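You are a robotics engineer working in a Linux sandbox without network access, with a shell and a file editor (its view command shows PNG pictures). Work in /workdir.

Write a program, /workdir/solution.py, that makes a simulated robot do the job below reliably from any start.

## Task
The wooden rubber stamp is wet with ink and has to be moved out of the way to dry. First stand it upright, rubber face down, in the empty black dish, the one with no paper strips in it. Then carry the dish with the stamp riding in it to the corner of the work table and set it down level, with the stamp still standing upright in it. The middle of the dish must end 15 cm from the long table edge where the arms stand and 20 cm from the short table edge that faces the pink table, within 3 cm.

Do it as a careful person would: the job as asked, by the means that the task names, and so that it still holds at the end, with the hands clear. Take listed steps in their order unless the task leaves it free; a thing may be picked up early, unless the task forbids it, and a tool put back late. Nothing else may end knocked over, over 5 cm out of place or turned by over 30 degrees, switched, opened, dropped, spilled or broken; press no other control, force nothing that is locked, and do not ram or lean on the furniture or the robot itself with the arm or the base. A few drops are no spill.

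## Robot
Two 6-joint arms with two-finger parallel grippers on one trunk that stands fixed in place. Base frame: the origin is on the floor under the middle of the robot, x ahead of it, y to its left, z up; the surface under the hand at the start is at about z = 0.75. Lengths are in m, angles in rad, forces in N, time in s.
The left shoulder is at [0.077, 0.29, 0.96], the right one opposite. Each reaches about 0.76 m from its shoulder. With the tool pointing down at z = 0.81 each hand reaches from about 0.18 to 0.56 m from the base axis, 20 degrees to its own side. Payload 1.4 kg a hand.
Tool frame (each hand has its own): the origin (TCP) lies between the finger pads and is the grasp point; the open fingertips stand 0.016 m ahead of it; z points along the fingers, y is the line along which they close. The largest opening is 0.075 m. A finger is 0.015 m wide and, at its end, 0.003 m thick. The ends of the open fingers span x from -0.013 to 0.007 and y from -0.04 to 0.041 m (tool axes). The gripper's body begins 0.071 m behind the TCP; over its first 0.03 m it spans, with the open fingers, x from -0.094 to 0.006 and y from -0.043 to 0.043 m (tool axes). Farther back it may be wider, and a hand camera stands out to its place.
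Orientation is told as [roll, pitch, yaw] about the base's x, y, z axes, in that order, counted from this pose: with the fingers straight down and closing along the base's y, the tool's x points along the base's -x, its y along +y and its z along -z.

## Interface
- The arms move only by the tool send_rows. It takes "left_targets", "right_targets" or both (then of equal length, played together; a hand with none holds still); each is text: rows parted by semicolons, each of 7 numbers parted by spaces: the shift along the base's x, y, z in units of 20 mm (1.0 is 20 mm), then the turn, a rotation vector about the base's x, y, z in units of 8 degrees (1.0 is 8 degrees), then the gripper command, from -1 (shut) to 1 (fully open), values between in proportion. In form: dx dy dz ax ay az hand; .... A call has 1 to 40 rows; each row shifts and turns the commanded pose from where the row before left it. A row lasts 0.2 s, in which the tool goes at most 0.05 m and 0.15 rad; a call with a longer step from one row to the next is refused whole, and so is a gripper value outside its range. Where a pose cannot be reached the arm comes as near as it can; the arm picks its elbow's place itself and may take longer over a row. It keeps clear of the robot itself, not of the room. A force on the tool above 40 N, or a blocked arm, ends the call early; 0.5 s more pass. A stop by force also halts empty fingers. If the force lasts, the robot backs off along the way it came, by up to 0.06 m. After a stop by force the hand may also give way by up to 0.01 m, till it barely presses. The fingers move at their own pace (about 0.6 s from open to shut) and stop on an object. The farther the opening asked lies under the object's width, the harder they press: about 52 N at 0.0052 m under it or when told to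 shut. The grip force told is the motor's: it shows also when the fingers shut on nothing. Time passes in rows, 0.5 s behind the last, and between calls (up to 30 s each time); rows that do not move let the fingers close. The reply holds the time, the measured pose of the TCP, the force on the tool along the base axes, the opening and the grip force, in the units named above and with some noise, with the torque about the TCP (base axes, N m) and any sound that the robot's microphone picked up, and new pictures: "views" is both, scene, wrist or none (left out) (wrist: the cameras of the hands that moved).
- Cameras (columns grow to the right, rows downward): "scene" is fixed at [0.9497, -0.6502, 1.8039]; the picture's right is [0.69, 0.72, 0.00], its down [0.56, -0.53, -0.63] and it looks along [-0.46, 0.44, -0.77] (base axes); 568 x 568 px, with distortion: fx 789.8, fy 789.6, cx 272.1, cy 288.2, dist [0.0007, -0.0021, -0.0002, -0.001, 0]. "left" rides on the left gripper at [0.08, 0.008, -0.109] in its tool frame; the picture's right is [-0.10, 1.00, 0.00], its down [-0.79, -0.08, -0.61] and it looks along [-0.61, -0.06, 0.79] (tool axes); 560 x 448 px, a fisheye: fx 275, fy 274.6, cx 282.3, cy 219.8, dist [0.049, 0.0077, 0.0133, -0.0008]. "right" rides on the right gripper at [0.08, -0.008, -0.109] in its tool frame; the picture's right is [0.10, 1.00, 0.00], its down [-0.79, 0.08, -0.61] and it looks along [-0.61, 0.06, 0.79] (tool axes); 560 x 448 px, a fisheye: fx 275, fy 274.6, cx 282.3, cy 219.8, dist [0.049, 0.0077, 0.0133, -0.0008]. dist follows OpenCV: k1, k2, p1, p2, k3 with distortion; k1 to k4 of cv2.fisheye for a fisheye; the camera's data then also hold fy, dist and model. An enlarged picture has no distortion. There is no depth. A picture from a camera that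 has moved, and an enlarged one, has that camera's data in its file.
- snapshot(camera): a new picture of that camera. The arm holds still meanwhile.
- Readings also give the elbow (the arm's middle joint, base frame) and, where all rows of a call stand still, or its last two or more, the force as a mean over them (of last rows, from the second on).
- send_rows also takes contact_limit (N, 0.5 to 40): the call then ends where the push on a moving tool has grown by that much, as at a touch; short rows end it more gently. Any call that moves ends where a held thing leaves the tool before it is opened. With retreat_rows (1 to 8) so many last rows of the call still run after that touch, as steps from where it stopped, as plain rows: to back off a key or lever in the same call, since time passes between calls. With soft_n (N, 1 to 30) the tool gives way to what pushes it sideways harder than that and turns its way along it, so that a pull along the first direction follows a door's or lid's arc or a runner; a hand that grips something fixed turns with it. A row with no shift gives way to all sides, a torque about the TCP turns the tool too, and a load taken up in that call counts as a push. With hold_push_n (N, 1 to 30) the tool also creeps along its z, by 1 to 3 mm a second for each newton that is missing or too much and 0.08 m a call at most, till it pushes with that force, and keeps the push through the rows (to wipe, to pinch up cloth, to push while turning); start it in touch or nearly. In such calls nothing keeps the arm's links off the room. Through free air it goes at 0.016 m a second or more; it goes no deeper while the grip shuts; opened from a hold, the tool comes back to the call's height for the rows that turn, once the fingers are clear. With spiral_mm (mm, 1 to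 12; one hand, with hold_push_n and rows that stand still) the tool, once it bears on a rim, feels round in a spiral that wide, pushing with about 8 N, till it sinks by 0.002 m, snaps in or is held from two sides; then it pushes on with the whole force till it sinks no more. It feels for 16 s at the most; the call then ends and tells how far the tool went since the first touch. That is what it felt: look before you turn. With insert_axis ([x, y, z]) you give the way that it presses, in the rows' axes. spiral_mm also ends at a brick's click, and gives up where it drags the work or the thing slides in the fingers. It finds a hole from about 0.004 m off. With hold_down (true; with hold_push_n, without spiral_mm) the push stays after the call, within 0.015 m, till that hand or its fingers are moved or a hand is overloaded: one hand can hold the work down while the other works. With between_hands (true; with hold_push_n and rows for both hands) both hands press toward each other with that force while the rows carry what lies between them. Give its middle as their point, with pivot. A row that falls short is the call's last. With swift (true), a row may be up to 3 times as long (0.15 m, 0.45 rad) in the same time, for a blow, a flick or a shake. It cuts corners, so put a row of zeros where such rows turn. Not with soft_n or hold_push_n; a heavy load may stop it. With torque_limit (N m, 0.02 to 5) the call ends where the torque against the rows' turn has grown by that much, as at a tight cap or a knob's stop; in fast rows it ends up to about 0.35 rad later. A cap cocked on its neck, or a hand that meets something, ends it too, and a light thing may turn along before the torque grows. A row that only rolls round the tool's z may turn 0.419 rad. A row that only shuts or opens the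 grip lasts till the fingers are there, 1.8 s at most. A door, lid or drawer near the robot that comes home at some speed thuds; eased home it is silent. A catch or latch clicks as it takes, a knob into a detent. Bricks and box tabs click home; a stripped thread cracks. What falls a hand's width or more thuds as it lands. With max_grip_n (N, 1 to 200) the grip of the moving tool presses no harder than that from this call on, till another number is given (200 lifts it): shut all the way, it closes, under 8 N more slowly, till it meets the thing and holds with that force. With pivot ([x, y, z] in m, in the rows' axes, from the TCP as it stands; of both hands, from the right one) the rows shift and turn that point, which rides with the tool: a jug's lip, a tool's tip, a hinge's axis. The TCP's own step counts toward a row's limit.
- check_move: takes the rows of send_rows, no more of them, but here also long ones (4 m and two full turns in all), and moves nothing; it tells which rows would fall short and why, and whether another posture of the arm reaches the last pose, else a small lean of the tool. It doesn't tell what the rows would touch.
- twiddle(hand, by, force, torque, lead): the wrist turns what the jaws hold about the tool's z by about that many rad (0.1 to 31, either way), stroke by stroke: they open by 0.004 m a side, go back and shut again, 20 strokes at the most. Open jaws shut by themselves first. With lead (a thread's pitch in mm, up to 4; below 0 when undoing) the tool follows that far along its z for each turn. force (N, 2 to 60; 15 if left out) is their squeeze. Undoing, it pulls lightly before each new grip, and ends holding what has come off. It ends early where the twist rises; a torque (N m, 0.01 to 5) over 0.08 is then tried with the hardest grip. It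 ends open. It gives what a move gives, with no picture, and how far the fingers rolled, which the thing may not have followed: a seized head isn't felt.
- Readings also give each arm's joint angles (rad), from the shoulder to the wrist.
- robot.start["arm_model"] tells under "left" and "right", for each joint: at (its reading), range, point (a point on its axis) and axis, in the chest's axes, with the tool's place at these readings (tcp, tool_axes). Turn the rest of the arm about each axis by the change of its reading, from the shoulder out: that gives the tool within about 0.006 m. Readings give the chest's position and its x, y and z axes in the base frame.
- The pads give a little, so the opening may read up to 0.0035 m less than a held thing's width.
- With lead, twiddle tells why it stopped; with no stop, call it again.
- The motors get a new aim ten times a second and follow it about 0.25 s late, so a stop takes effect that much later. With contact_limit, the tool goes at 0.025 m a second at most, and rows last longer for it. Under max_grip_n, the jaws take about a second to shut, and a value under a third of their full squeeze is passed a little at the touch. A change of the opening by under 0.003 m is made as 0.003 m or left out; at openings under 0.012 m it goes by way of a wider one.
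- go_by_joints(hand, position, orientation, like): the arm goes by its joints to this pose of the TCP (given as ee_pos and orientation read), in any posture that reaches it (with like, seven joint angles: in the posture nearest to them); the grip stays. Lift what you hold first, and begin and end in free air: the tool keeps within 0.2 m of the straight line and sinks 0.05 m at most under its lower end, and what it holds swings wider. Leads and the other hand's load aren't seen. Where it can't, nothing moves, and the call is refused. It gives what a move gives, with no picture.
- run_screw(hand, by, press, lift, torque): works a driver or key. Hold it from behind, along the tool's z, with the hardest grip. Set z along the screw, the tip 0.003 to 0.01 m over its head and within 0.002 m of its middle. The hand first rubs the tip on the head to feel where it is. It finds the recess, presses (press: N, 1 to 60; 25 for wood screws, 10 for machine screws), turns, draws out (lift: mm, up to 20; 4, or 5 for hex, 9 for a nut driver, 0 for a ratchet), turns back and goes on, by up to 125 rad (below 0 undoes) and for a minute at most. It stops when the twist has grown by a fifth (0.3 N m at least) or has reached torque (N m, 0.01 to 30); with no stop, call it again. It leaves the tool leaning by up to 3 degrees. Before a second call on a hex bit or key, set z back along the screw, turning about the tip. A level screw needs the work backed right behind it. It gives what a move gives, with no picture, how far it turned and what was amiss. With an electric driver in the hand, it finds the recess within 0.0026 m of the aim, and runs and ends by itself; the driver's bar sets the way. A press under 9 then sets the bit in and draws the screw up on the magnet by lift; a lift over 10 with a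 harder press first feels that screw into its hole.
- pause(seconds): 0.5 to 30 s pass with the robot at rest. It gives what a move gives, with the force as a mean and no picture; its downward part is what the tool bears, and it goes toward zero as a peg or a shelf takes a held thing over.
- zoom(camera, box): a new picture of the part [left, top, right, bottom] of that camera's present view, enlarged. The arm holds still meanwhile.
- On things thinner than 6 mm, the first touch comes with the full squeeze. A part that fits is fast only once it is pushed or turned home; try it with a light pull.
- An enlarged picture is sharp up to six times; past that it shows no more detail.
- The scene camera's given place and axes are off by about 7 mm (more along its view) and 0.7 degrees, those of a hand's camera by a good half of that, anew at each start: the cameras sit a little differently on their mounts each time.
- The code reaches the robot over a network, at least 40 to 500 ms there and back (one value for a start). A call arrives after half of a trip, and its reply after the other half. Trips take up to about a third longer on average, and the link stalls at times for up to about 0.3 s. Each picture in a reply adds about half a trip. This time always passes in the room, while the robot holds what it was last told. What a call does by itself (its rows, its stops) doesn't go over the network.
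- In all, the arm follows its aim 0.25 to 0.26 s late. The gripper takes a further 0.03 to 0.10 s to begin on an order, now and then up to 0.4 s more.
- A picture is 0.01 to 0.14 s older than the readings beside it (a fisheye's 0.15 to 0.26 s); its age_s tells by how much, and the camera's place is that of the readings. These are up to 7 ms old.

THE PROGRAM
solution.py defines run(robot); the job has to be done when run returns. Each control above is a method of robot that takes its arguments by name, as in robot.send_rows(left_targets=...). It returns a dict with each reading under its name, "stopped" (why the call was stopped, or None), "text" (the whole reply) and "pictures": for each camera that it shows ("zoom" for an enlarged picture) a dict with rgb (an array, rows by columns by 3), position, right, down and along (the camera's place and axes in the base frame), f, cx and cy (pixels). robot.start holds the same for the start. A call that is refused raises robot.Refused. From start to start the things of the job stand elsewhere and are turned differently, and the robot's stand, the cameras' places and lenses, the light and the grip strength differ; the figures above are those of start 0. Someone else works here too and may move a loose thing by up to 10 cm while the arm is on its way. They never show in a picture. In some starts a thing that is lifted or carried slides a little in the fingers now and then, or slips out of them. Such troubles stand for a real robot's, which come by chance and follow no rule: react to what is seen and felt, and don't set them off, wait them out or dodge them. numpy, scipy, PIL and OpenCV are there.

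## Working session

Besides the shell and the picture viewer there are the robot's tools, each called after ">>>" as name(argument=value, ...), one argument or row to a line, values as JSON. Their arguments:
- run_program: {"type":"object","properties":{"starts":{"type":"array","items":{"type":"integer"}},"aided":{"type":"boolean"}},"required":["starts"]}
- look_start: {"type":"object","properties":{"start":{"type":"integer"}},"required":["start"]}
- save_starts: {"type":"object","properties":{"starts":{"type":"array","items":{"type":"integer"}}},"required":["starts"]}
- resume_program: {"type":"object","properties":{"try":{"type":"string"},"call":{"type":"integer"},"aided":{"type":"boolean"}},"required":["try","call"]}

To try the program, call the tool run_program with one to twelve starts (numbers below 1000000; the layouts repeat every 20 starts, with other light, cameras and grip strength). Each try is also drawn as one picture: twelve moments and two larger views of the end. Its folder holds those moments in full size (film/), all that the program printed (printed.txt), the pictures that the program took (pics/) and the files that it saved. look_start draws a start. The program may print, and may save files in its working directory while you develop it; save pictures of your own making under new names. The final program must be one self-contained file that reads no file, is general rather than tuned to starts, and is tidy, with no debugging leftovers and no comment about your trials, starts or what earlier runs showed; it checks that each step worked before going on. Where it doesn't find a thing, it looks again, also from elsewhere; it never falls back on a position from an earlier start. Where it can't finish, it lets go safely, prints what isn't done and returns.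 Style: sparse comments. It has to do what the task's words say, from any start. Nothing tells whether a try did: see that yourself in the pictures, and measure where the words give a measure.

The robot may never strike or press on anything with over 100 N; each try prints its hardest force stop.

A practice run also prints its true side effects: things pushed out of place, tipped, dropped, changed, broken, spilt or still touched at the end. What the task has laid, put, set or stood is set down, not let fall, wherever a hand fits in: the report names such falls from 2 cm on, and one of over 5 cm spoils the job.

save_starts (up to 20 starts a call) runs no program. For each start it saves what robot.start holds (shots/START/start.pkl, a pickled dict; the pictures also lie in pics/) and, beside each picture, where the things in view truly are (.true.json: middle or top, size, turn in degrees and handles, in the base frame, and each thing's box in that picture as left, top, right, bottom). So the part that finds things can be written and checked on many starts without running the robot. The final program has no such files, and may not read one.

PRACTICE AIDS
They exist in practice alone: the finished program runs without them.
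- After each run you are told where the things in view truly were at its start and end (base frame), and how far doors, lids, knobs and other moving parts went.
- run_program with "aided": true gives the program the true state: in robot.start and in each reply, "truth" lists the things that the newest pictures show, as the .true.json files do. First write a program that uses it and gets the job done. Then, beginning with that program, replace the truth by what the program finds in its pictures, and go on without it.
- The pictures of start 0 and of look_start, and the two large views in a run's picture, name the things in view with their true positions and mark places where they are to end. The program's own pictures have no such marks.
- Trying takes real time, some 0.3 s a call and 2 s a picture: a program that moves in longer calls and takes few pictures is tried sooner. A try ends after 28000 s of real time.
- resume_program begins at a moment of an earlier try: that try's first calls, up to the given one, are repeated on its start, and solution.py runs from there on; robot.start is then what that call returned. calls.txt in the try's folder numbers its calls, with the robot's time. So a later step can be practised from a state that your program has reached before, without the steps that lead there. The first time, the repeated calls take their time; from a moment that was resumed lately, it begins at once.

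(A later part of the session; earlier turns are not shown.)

```bash
cd /workdir; sed -e "s/, ('metal.*//; s/, ('scent.*//; s/, ('candle.*//" runs/004_start15/printed.txt | head -32; python3 -c "
import cv2, numpy as np, pickle
o=pickle.load(open('runs/004_start15/z.pkl','rb'))
g=lambda im:(255*(im/255.)**0.7).astype('uint8')
def tile(ims,n):
    while len(ims)%n: ims.append(ims[0]*0)
    return np.vstack([np.hstack(ims[i:i+n]) for i in range(0,len(ims),n)])
A=[];B=[]
for name,h,r,a,z,w in o:
    im=cv2.resize(g(a['pictures'][h]['rgb'][:,:,::-1]),(400,320)); cv2.putText(im,name,(5,20),0,0.7,(0,255,0),2); A.append(im)
    im=cv2.resize(g(z['pictures']['zoom']['rgb'][:,:,::-1]),(330,330)); cv2.putText(im,name,(5,20),0,0.7,(0,255,0),2); B.append(im)
cv2.imwrite('pics/a.png',tile(A[:16],4));cv2.imwrite('pics/b.png',tile(B[2:],4))
"
```

```text
yaws -50.38696706517125 0.2629862502485665 36.64995331541982
4.5 left cmd [0.407 0.204 0.9  ] -50 25 err [-3.1  3.5  0.3] [0.  0.2 0.6] [-3.1, 1.0, -0.2] 0.0749 0.0 None
    hover [('rubber', [0.407, 0.204, 0.789], 166.0, 0), ('empty ', [0.478, 0.011, 0.765], 176.0, 0)
8.6 left cmd [0.407 0.204 0.855] -50 25 err [1.3 2.1 4.5] [-0.1 -0.5  0.5] [0.5, 0.5, 2.3] 0.0749 0.0 None
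    pre [('rubber', [0.407, 0.204, 0.789], 166.0, 0), ('empty ', [0.478, 0.011, 0.765], 176.0, 0)
13.2 left cmd [0.407 0.204 0.81 ] -50 25 err [2.2 1.6 4.7] [ 0.  -0.6  0.4] [0.2, 0.2, 3.6] 0.0749 0.1 None
    at [('rubber', [0.407, 0.204, 0.789], 166.0, 0), ('empty ', [0.478, 0.011, 0.765], 176.0, 0)
19.5 left cmd [0.407 0.204 0.81 ] -50 25 err [0.7 0.3 2.4] [-0.  -0.3  0.1] [-0.2, 0.7, 0.6] 0.0277 20.6 None
    shut [('rubber', [0.41, 0.206, 0.79], 168.0, 2), ('empty ', [0.478, 0.011, 0.765], 176.0, 0)
23.7 left cmd [0.407 0.204 0.865] -50 25 err [-4.   2.1 -6.9] [0.3 1.  0.2] [-0.3, 0.1, -3.5] 0.0277 21.2 None
    lift [('rubber', [0.404, 0.207, 0.835], 168.0, 3), ('empty ', [0.478, 0.011, 0.765], 176.0, 0)
31.3 left cmd [0.475 0.015 0.865] 0 25 err [-1.6  1.7  2.5] [-0.2 -0.1 -0.2] [-0.6, 1.2, -0.2] 0.0277 20.8 None
    over [('rubber', [0.475, 0.029, 0.84], -142.0, 2), ('empty ', [0.478, 0.011, 0.765], 176.0, 0)
36.2 left cmd [0.475 0.015 0.83 ] 0 25 err [ 0.6 -0.1 14.2] [-0.5 -0.8 -0.1] [2.1, -2.3, 5.7] 0.0277 25.9 None
38.3 left cmd [0.475 0.015 0.82 ] 0 25 err [ 1.6 -0.3 23.2] [-0.5 -1.1 -0.1] [-1.5, 0.6, 7.4] 0.0277 26.4 None
40.3 left cmd [0.475 0.015 0.815] 0 25 err [ 2.9 -4.  25.1] [-1.3 -1.5 -0.3] [-2.6, 0.8, 7.5] 0.0274 24.8 None
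41.8 left cmd [0.475 0.015 0.81 ] 0 25 err [ 4.1 -6.8 27.4] [-1.7 -2.  -0.5] [-2.5, -1.8, 7.3] 0.027 23.4 None
43.6 left cmd [0.475 0.015 0.805] 0 25 err [ 6.  -8.1 27.5] [-1.7 -2.4 -0.4] [-1.7, 0.5, 7.9] 0.027 22.1 None
    down [('rubber', [0.482, 0.023, 0.81], -139.0, 13), ('empty ', [0.478, 0.014, 0.771], 173.0, 8)
46.8 left cmd [0.475 0.015 0.805] 0 25 err [ 1.7 -4.6 12.8] [-0.7 -1.2 -0.3] [-1.8, -0.7, 2.9] 0.0597 0.0 None
    open [('rubber', [0.481, 0.018, 0.794], -135.0, 0), ('empty ', [0.477, 0.013, 0.765], 173.0, 0)
51.5 left cmd [0.475 0.015 0.88 ] 0 25 err [-3.9  1.1 -9.4] [ 0.8  0.9 -0.3] [-0.5, -0.3, -2.7] 0.0597 0.1 None
    up [('rubber', [0.481, 0.018, 0.794], -135.0, 0), ('empty ', [0.477, 0.013, 0.765], 173.0, 0)
59.1 left cmd [0.3  0.35 0.95] 0 10 err [ 0.   2.1 -0.4] [ 0.2 -0.1  0. ] [2.5, 0.0, 0.2] 0.0597 0.0 None
62.8 right cmd [ 0.507 -0.028  0.89 ] 37 25 err [-3.9  0.2  2.8] [-0.3 -0.2 -0.3] [-5.9, -3.2, -0.6] 0.0217 0.0 None
    hover [('rubber', [0.481, 0.018, 0.794], -135.0, 0), ('empty ', [0.477, 0.013, 0.765], 173.0, 0)
68.0 right cmd [ 0.507 -0.028  0.81 ] 37 25 err [1.3 2.  7.7] [ 0.1 -0.8 -0.3] [0.6, -0.2, 1.3] 0.0217 0.0 None
    pre [('rubber', [0.481, 0.018, 0.794], -135.0, 0), ('empty ', [0.477, 0.013, 0.765], 173.0, 0)
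73.3 right cmd [ 0.507 -0.028  0.773] 37 25 err [1.1 1.8 7.4] [ 0.1 -0.7 -0.3] [-0.9, -0.8, 2.2] 0.0217 0.0 None
    at [('rubber', [0.481, 0.018, 0.794], -135.0, 0), ('empty ', [0.477, 0.013, 0.765], 173.0, 0)
77.0 right cmd [ 0.507 -0.028  0.773] 37 25 err [0.  3.7 7.2] [ 0.9 -0.2  0.1] [-1.8, -0.2, 0.9] 0.0061 50.1 None
    shut [('rubber', [0.485, 0.017, 0.794], -138.0, 0), ('empty ', [0.481, 0.012, 0.765], 170.0, 0)
```

View /workdir/pics/a.png

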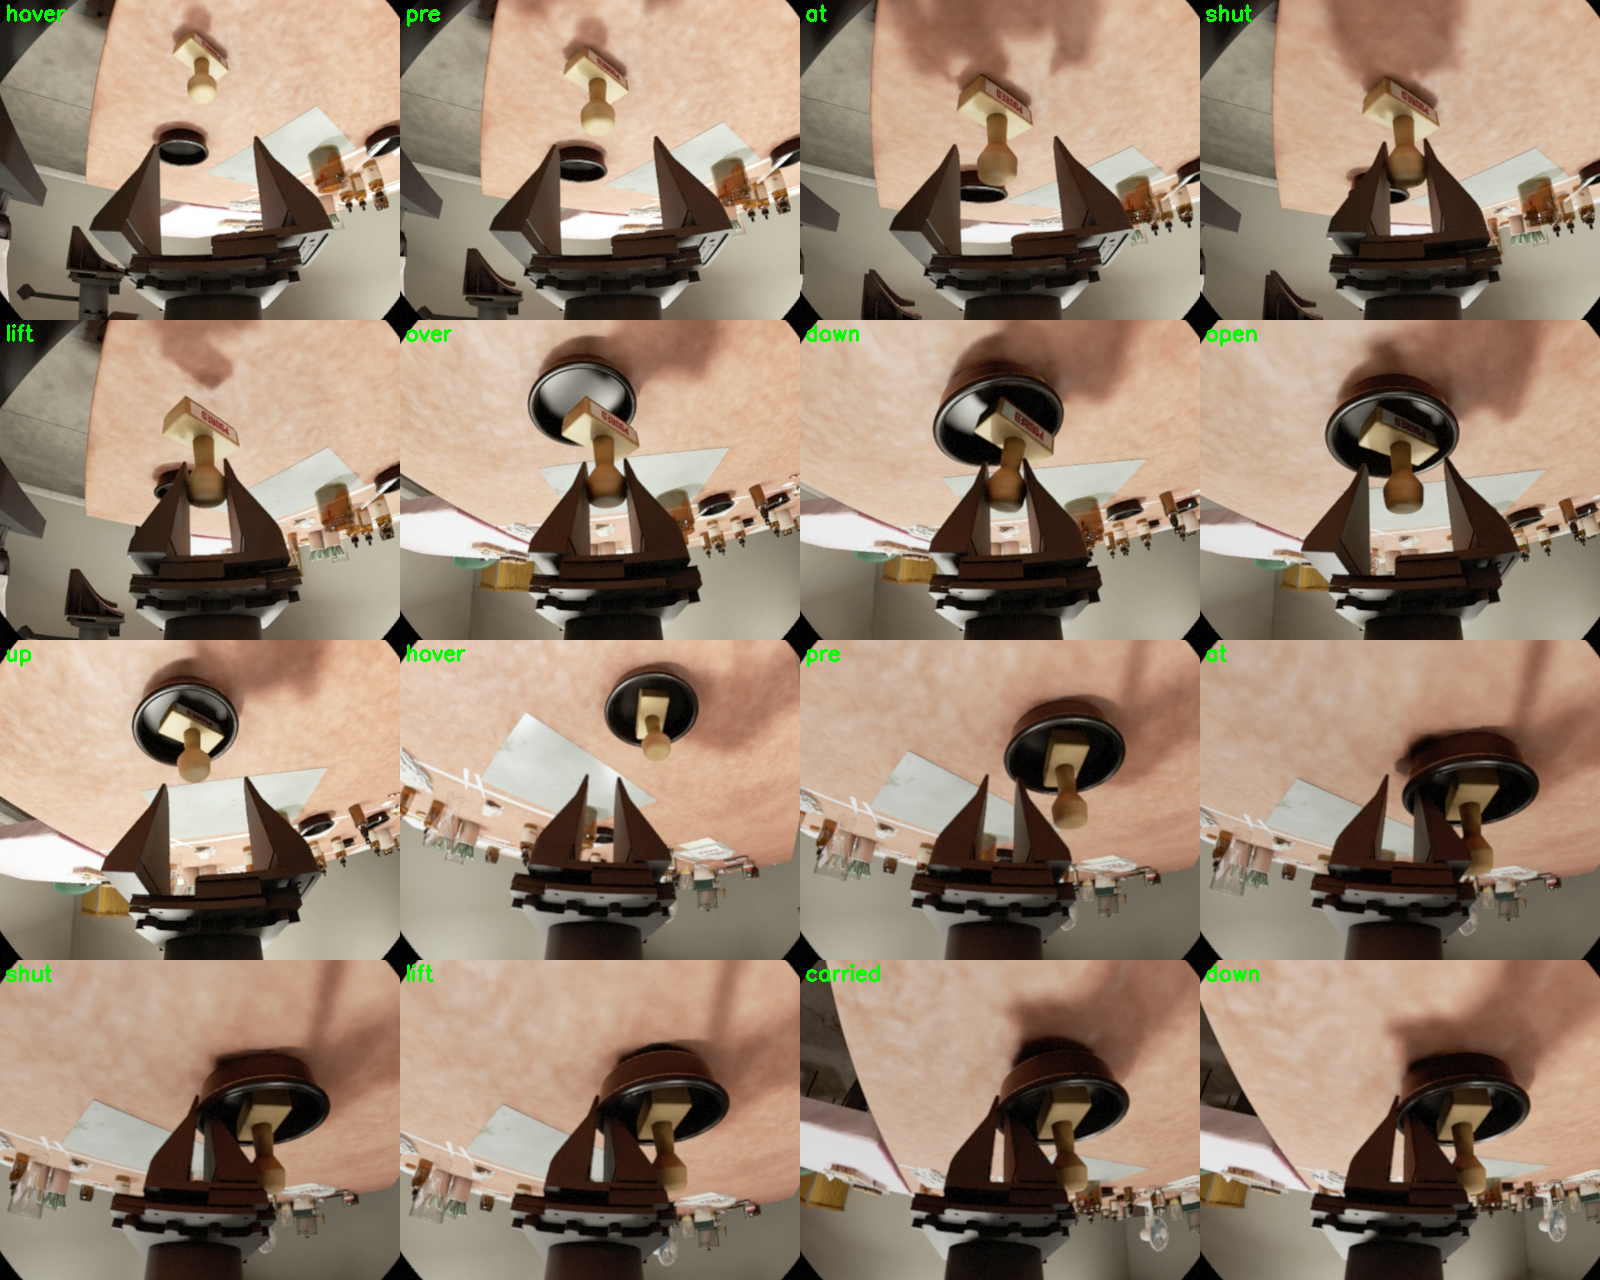

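View /workdir/pics/b.png

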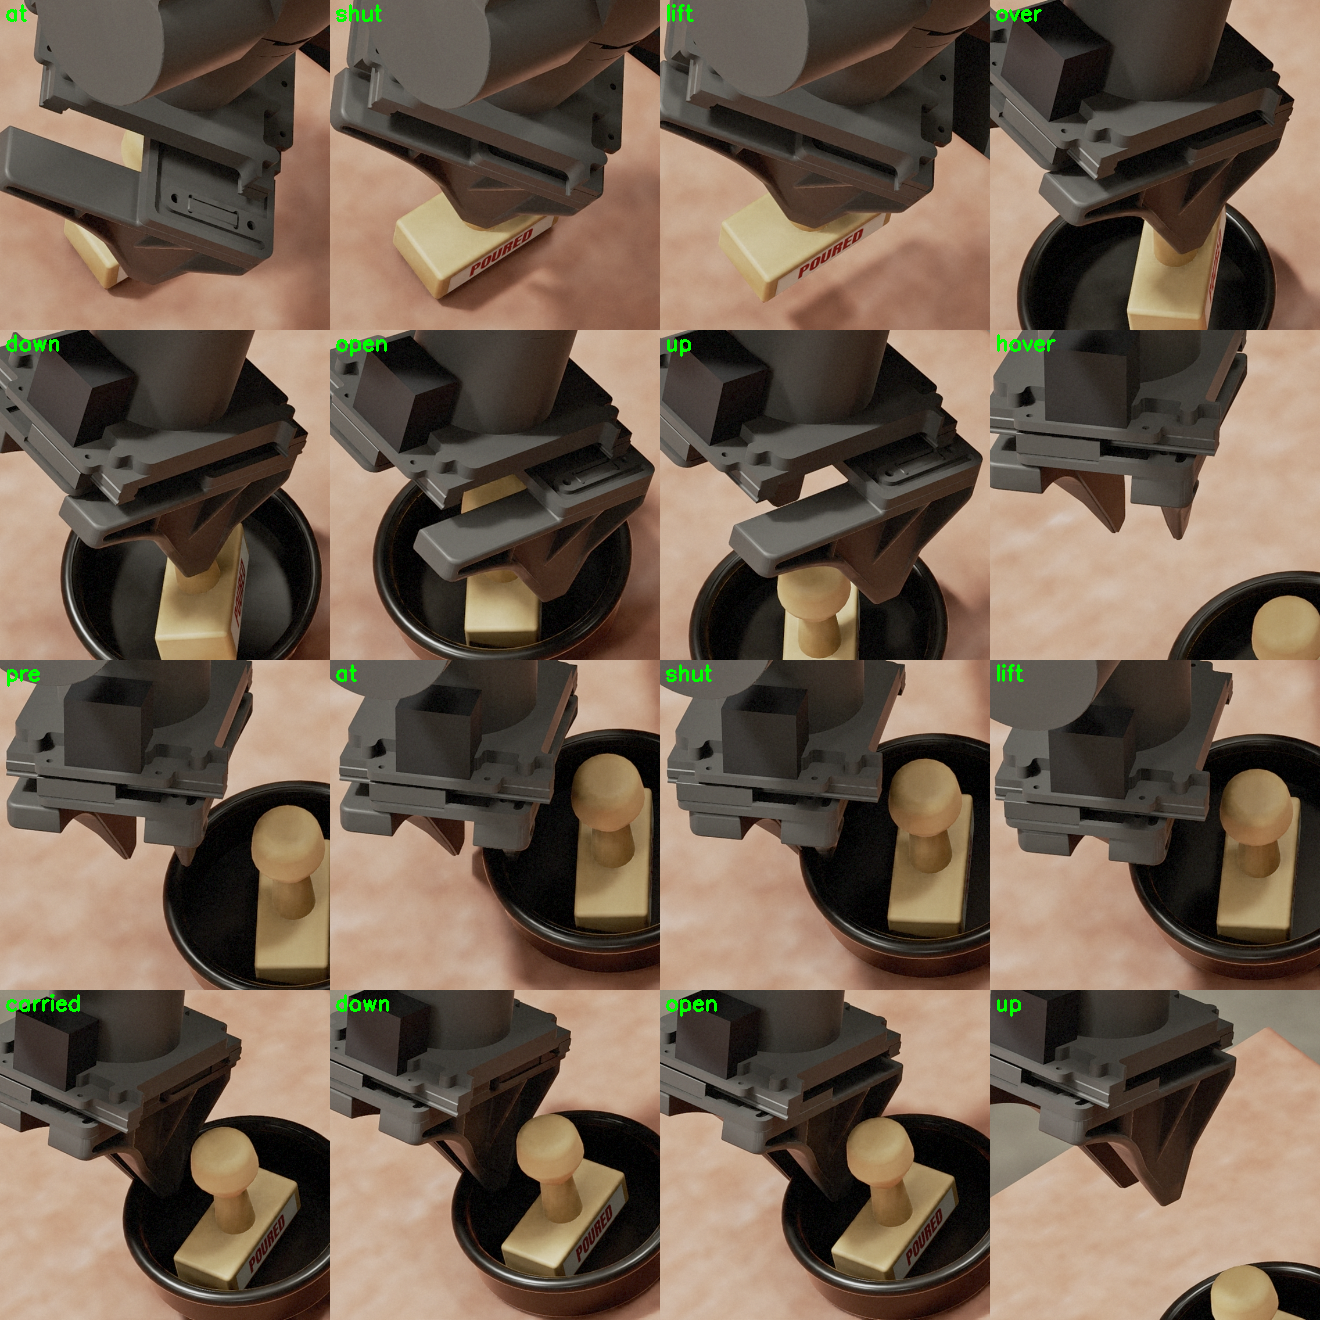

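```bash
cd /workdir; cat > dev/util.py <<'EOF'
import numpy as np, cv2, pickle, json
def tile(ims,n):
    ims=list(ims)
    while len(ims)%n: ims.append(ims[0]*0)
    return np.vstack([np.hstack(ims[i:i+n]) for i in range(0,len(ims),n)])
def start(i):
    d=pickle.load(open(f'/workdir/shots/{i}/start.pkl','rb'))
    T={}
    for c in ['scene','left','right']:
        for t in json.load(open(f'/workdir/shots/{i}/pics/000_{c}.true.json'))['things']:
            T.setdefault(t['name'],dict(t)); T[t['name']]['box_'+c]=t.get('box')
    return d,T
gam=lambda im,g=0.7:(255*(im/255.)**g).astype('uint8')
EOF
python3 -c "
import sys; sys.path.insert(0,'dev')
from util import *
o=pickle.load(open('runs/004_start15/z.pkl','rb'))
A=[]
for k in (2,4,5,7,10,14):
    name,h,r,a,z,w=o[k]
    rgb=a['pictures'][h]['rgb'][30:310,170:470]
    f=cv2.GaussianBlur(rgb.astype('f4'),(0,0),0.8)
    L=np.log(f+4)
    u=L[...,0]-L[...,1]; v=L[...,1]-L[...,2]
    hue=np.degrees(np.arctan2(v,u))
    H=cv2.applyColorMap(np.clip((hue+0)*255/110,0,255).astype('u1'),cv2.COLORMAP_JET)
    S=cv2.applyColorMap(np.clip((v-u+0.4)*255/0.8,0,255).astype('u1'),cv2.COLORMAP_JET)
    A.append(np.vstack([rgb[:,:,::-1],H,S]))
cv2.imwrite('pics/a.png',np.hstack(A))
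for i in range(20):
    d,T=start(i)
    s=''
    for c in ('scene','left','right'):
        rgb=d['pictures'][c]['rgb']; f=cv2.GaussianBlur(rgb.astype('f4'),(0,0),1.0); L=np.log(f+4)
        u=L[...,0]-L[...,1]; v=L[...,1]-L[...,2]; hue=np.degrees(np.arctan2(v,u))
        m=(u>0.15)&(f[...,0]>90)
        s+=f' | {c} tab u{np.median(u[m]):.2f} v{np.median(v[m]):.2f} h{np.percentile(hue[m],[5,50,95]).round()} R{np.median(f[...,0][m]):.0f}'
    print(i,s)
"
```

```text
0  | scene tab u0.30 v0.23 h[32. 38. 42.] R194 | left tab u0.28 v0.23 h[33. 40. 45.] R185 | right tab u0.25 v0.24 h[34. 44. 49.] R194
1  | scene tab u0.32 v0.27 h[36. 40. 43.] R207 | left tab u0.35 v0.30 h[35. 40. 55.] R192 | right tab u0.30 v0.26 h[34. 41. 57.] R199
2  | scene tab u0.29 v0.25 h[34. 40. 46.] R236 | left tab u0.24 v0.22 h[33. 43. 48.] R205 | right tab u0.23 v0.20 h[32. 40. 51.] R232
3  | scene tab u0.19 v0.15 h[34. 38. 40.] R214 | left tab u0.23 v0.19 h[32. 38. 63.] R229 | right tab u0.22 v0.17 h[29. 36. 69.] R206
4  | scene tab u0.36 v0.25 h[30. 34. 37.] R190 | left tab u0.30 v0.23 h[32. 38. 42.] R190 | right tab u0.26 v0.20 h[31. 37. 41.] R200
5  | scene tab u0.27 v0.25 h[39. 43. 47.] R222 | left tab u0.31 v0.25 h[34. 39. 46.] R188 | right tab u0.24 v0.20 h[34. 39. 47.] R214
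6  | scene tab u0.39 v0.28 h[32. 35. 41.] R179 | left tab u0.37 v0.25 h[31. 35. 42.] R184 | right tab u0.25 v0.20 h[31. 38. 51.] R202
7  | scene tab u0.30 v0.26 h[37. 41. 46.] R235 | left tab u0.28 v0.25 h[34. 40. 57.] R211 | right tab u0.25 v0.21 h[32. 40. 57.] R200
8  | scene tab u0.35 v0.29 h[35. 40. 42.] R224 | left tab u0.25 v0.23 h[35. 42. 51.] R208 | right tab u0.24 v0.20 h[34. 39. 51.] R221
9  | scene tab u0.26 v0.17 h[28. 33. 35.] R216 | left tab u0.28 v0.14 h[21. 26. 30.] R189 | right tab u0.25 v0.15 h[24. 29. 38.] R196
10  | scene tab u0.29 v0.22 h[33. 36. 39.] R219 | left tab u0.26 v0.20 h[31. 37. 42.] R191 | right tab u0.22 v0.18 h[31. 39. 56.] R218
11  | scene tab u0.25 v0.21 h[35. 41. 46.] R182 | left tab u0.26 v0.22 h[34. 40. 50.] R198 | right tab u0.25 v0.21 h[32. 39. 56.] R214
12  | scene tab u0.33 v0.20 h[27. 32. 35.] R201 | left tab u0.32 v0.19 h[26. 30. 35.] R182 | right tab u0.35 v0.23 h[28. 32. 51.] R214
13  | scene tab u0.32 v0.20 h[28. 32. 35.] R212 | left tab u0.32 v0.23 h[32. 36. 51.] R192 | right tab u0.23 v0.15 h[29. 34. 43.] R190
14  | scene tab u0.30 v0.21 h[31. 36. 40.] R191 | left tab u0.32 v0.22 h[29. 34. 39.] R183 | right tab u0.25 v0.18 h[29. 35. 40.] R206
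15  | scene tab u0.26 v0.23 h[37. 41. 44.] R177 | left tab u0.26 v0.24 h[36. 43. 48.] R186 | right tab u0.23 v0.21 h[34. 41. 51.] R192
16  | scene tab u0.37 v0.26 h[31. 35. 39.] R166 | left tab u0.32 v0.26 h[34. 39. 43.] R185 | right tab u0.30 v0.25 h[33. 39. 49.] R187
17  | scene tab u0.33 v0.25 h[34. 37. 42.] R202 | left tab u0.31 v0.23 h[33. 37. 41.] R189 | right tab u0.27 v0.21 h[32. 37. 54.] R233
18  | scene tab u0.26 v0.25 h[39. 44. 48.] R197 | left tab u0.32 v0.25 h[33. 38. 43.] R202 | right tab u0.24 v0.24 h[36. 45. 49.] R213
19  | scene tab u0.31 v0.27 h[35. 41. 47.] R201 | left tab u0.31 v0.27 h[35. 41. 48.] R182 | right tab u0.31 v0.27 h[34. 40. 58.] R214
```

View /workdir/pics/a.png

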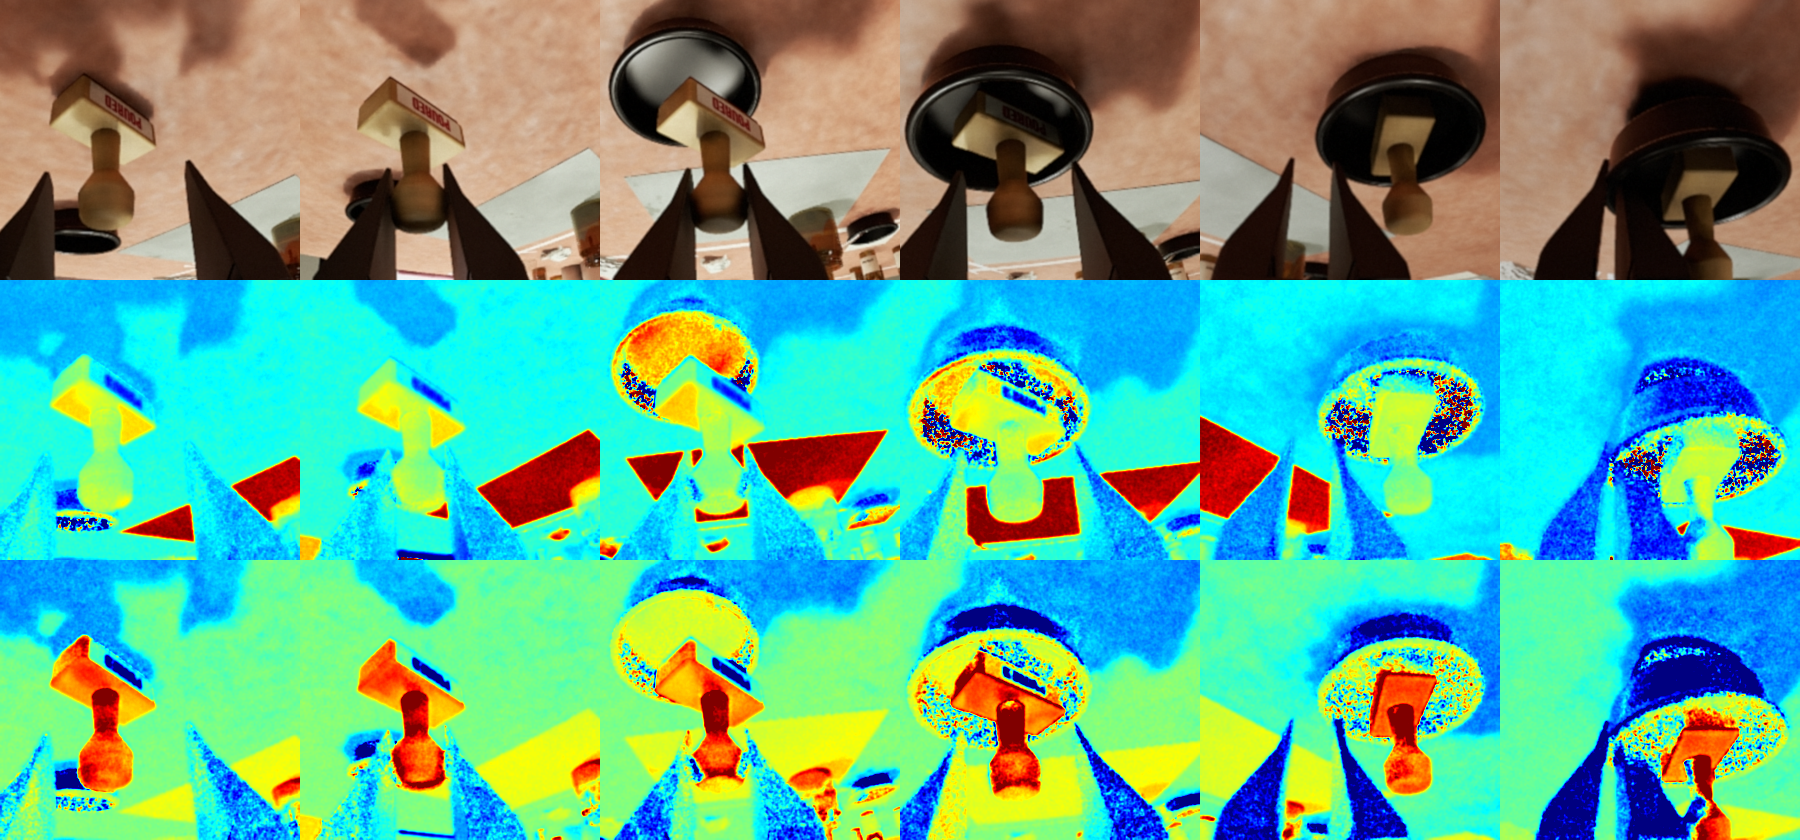

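```bash
cd /workdir; python3 -c "
import sys; sys.path.insert(0,'dev')
from util import *
o=pickle.load(open('runs/004_start15/z.pkl','rb'))
A=[]
for k in (2,4,10,12):
    name,h,r,a,z,w=o[k]
    p=w['pictures']['zoom']; print(name,{k:v for k,v in p.items() if k!='rgb'}, p['rgb'].shape)
    A.append(cv2.resize(gam(p['rgb'][:,:,::-1],0.55),(700,700),interpolation=cv2.INTER_CUBIC))
cv2.imwrite('pics/a.png',tile(A,2))
"
```

```text
at {'position': array([0.3383, 0.3016, 0.8795]), 'right': array([0.8178, 0.5735, 0.0486]), 'down': array([ 0.2243, -0.3953,  0.8907]), 'along': array([ 0.53  , -0.7176, -0.4519]), 'f': 467.5, 'cx': 285.5, 'cy': 440.2, 'age_s': 0.184} (560, 560, 3)
lift {'position': array([0.3348, 0.3017, 0.9256]), 'right': array([0.8214, 0.5696, 0.0287]), 'down': array([ 0.2472, -0.401 ,  0.8821]), 'along': array([ 0.514 , -0.7175, -0.4702]), 'f': 467.5, 'cx': 285.5, 'cy': 440.2, 'age_s': 0.161} (560, 560, 3)
pre {'position': array([ 0.416 , -0.1029,  0.8819]), 'right': array([-0.6604,  0.7492, -0.0505]), 'down': array([0.3079, 0.3315, 0.8918]), 'along': array([ 0.685 ,  0.5734, -0.4496]), 'f': 467.5, 'cx': 285.5, 'cy': 440.2, 'age_s': 0.195} (560, 560, 3)Traceback (most recent call last):
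  File "<string>", line 8, in <module>
    p=w['pictures']['zoom']; print(name,{k:v for k,v in p.items() if k!='rgb'}, p['rgb'].shape)
      ~^^^^^^^^^^^^
TypeError: 'NoneType' object is not subscriptable
```

View /workdir/pics/a.png

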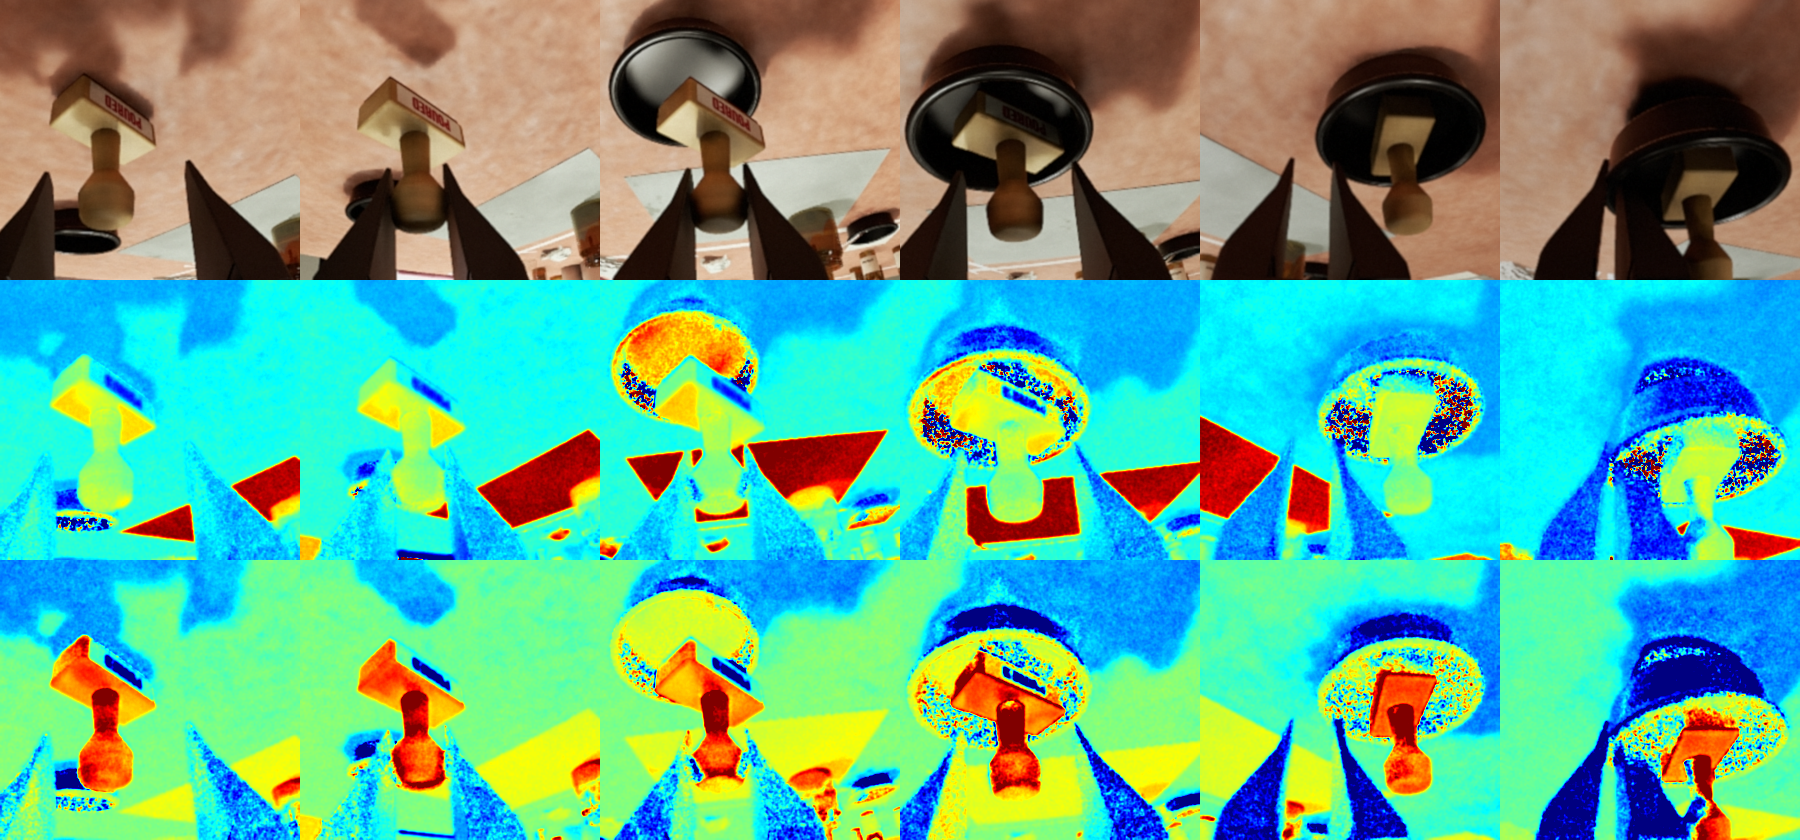

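```bash
cd /workdir; python3 -c "
import sys; sys.path.insert(0,'dev')
from util import *
o=pickle.load(open('runs/004_start15/z.pkl','rb'))
A=[]
for k in (2,4,10,13):
    name,h,r,a,z,w=o[k]
    p=w['pictures']['zoom']
    A.append(cv2.resize(gam(p['rgb'][:,:,::-1],0.55),(700,700),interpolation=cv2.INTER_CUBIC))
cv2.imwrite('pics/a.png',tile(A,2))
"
```

```text
(no output)
```

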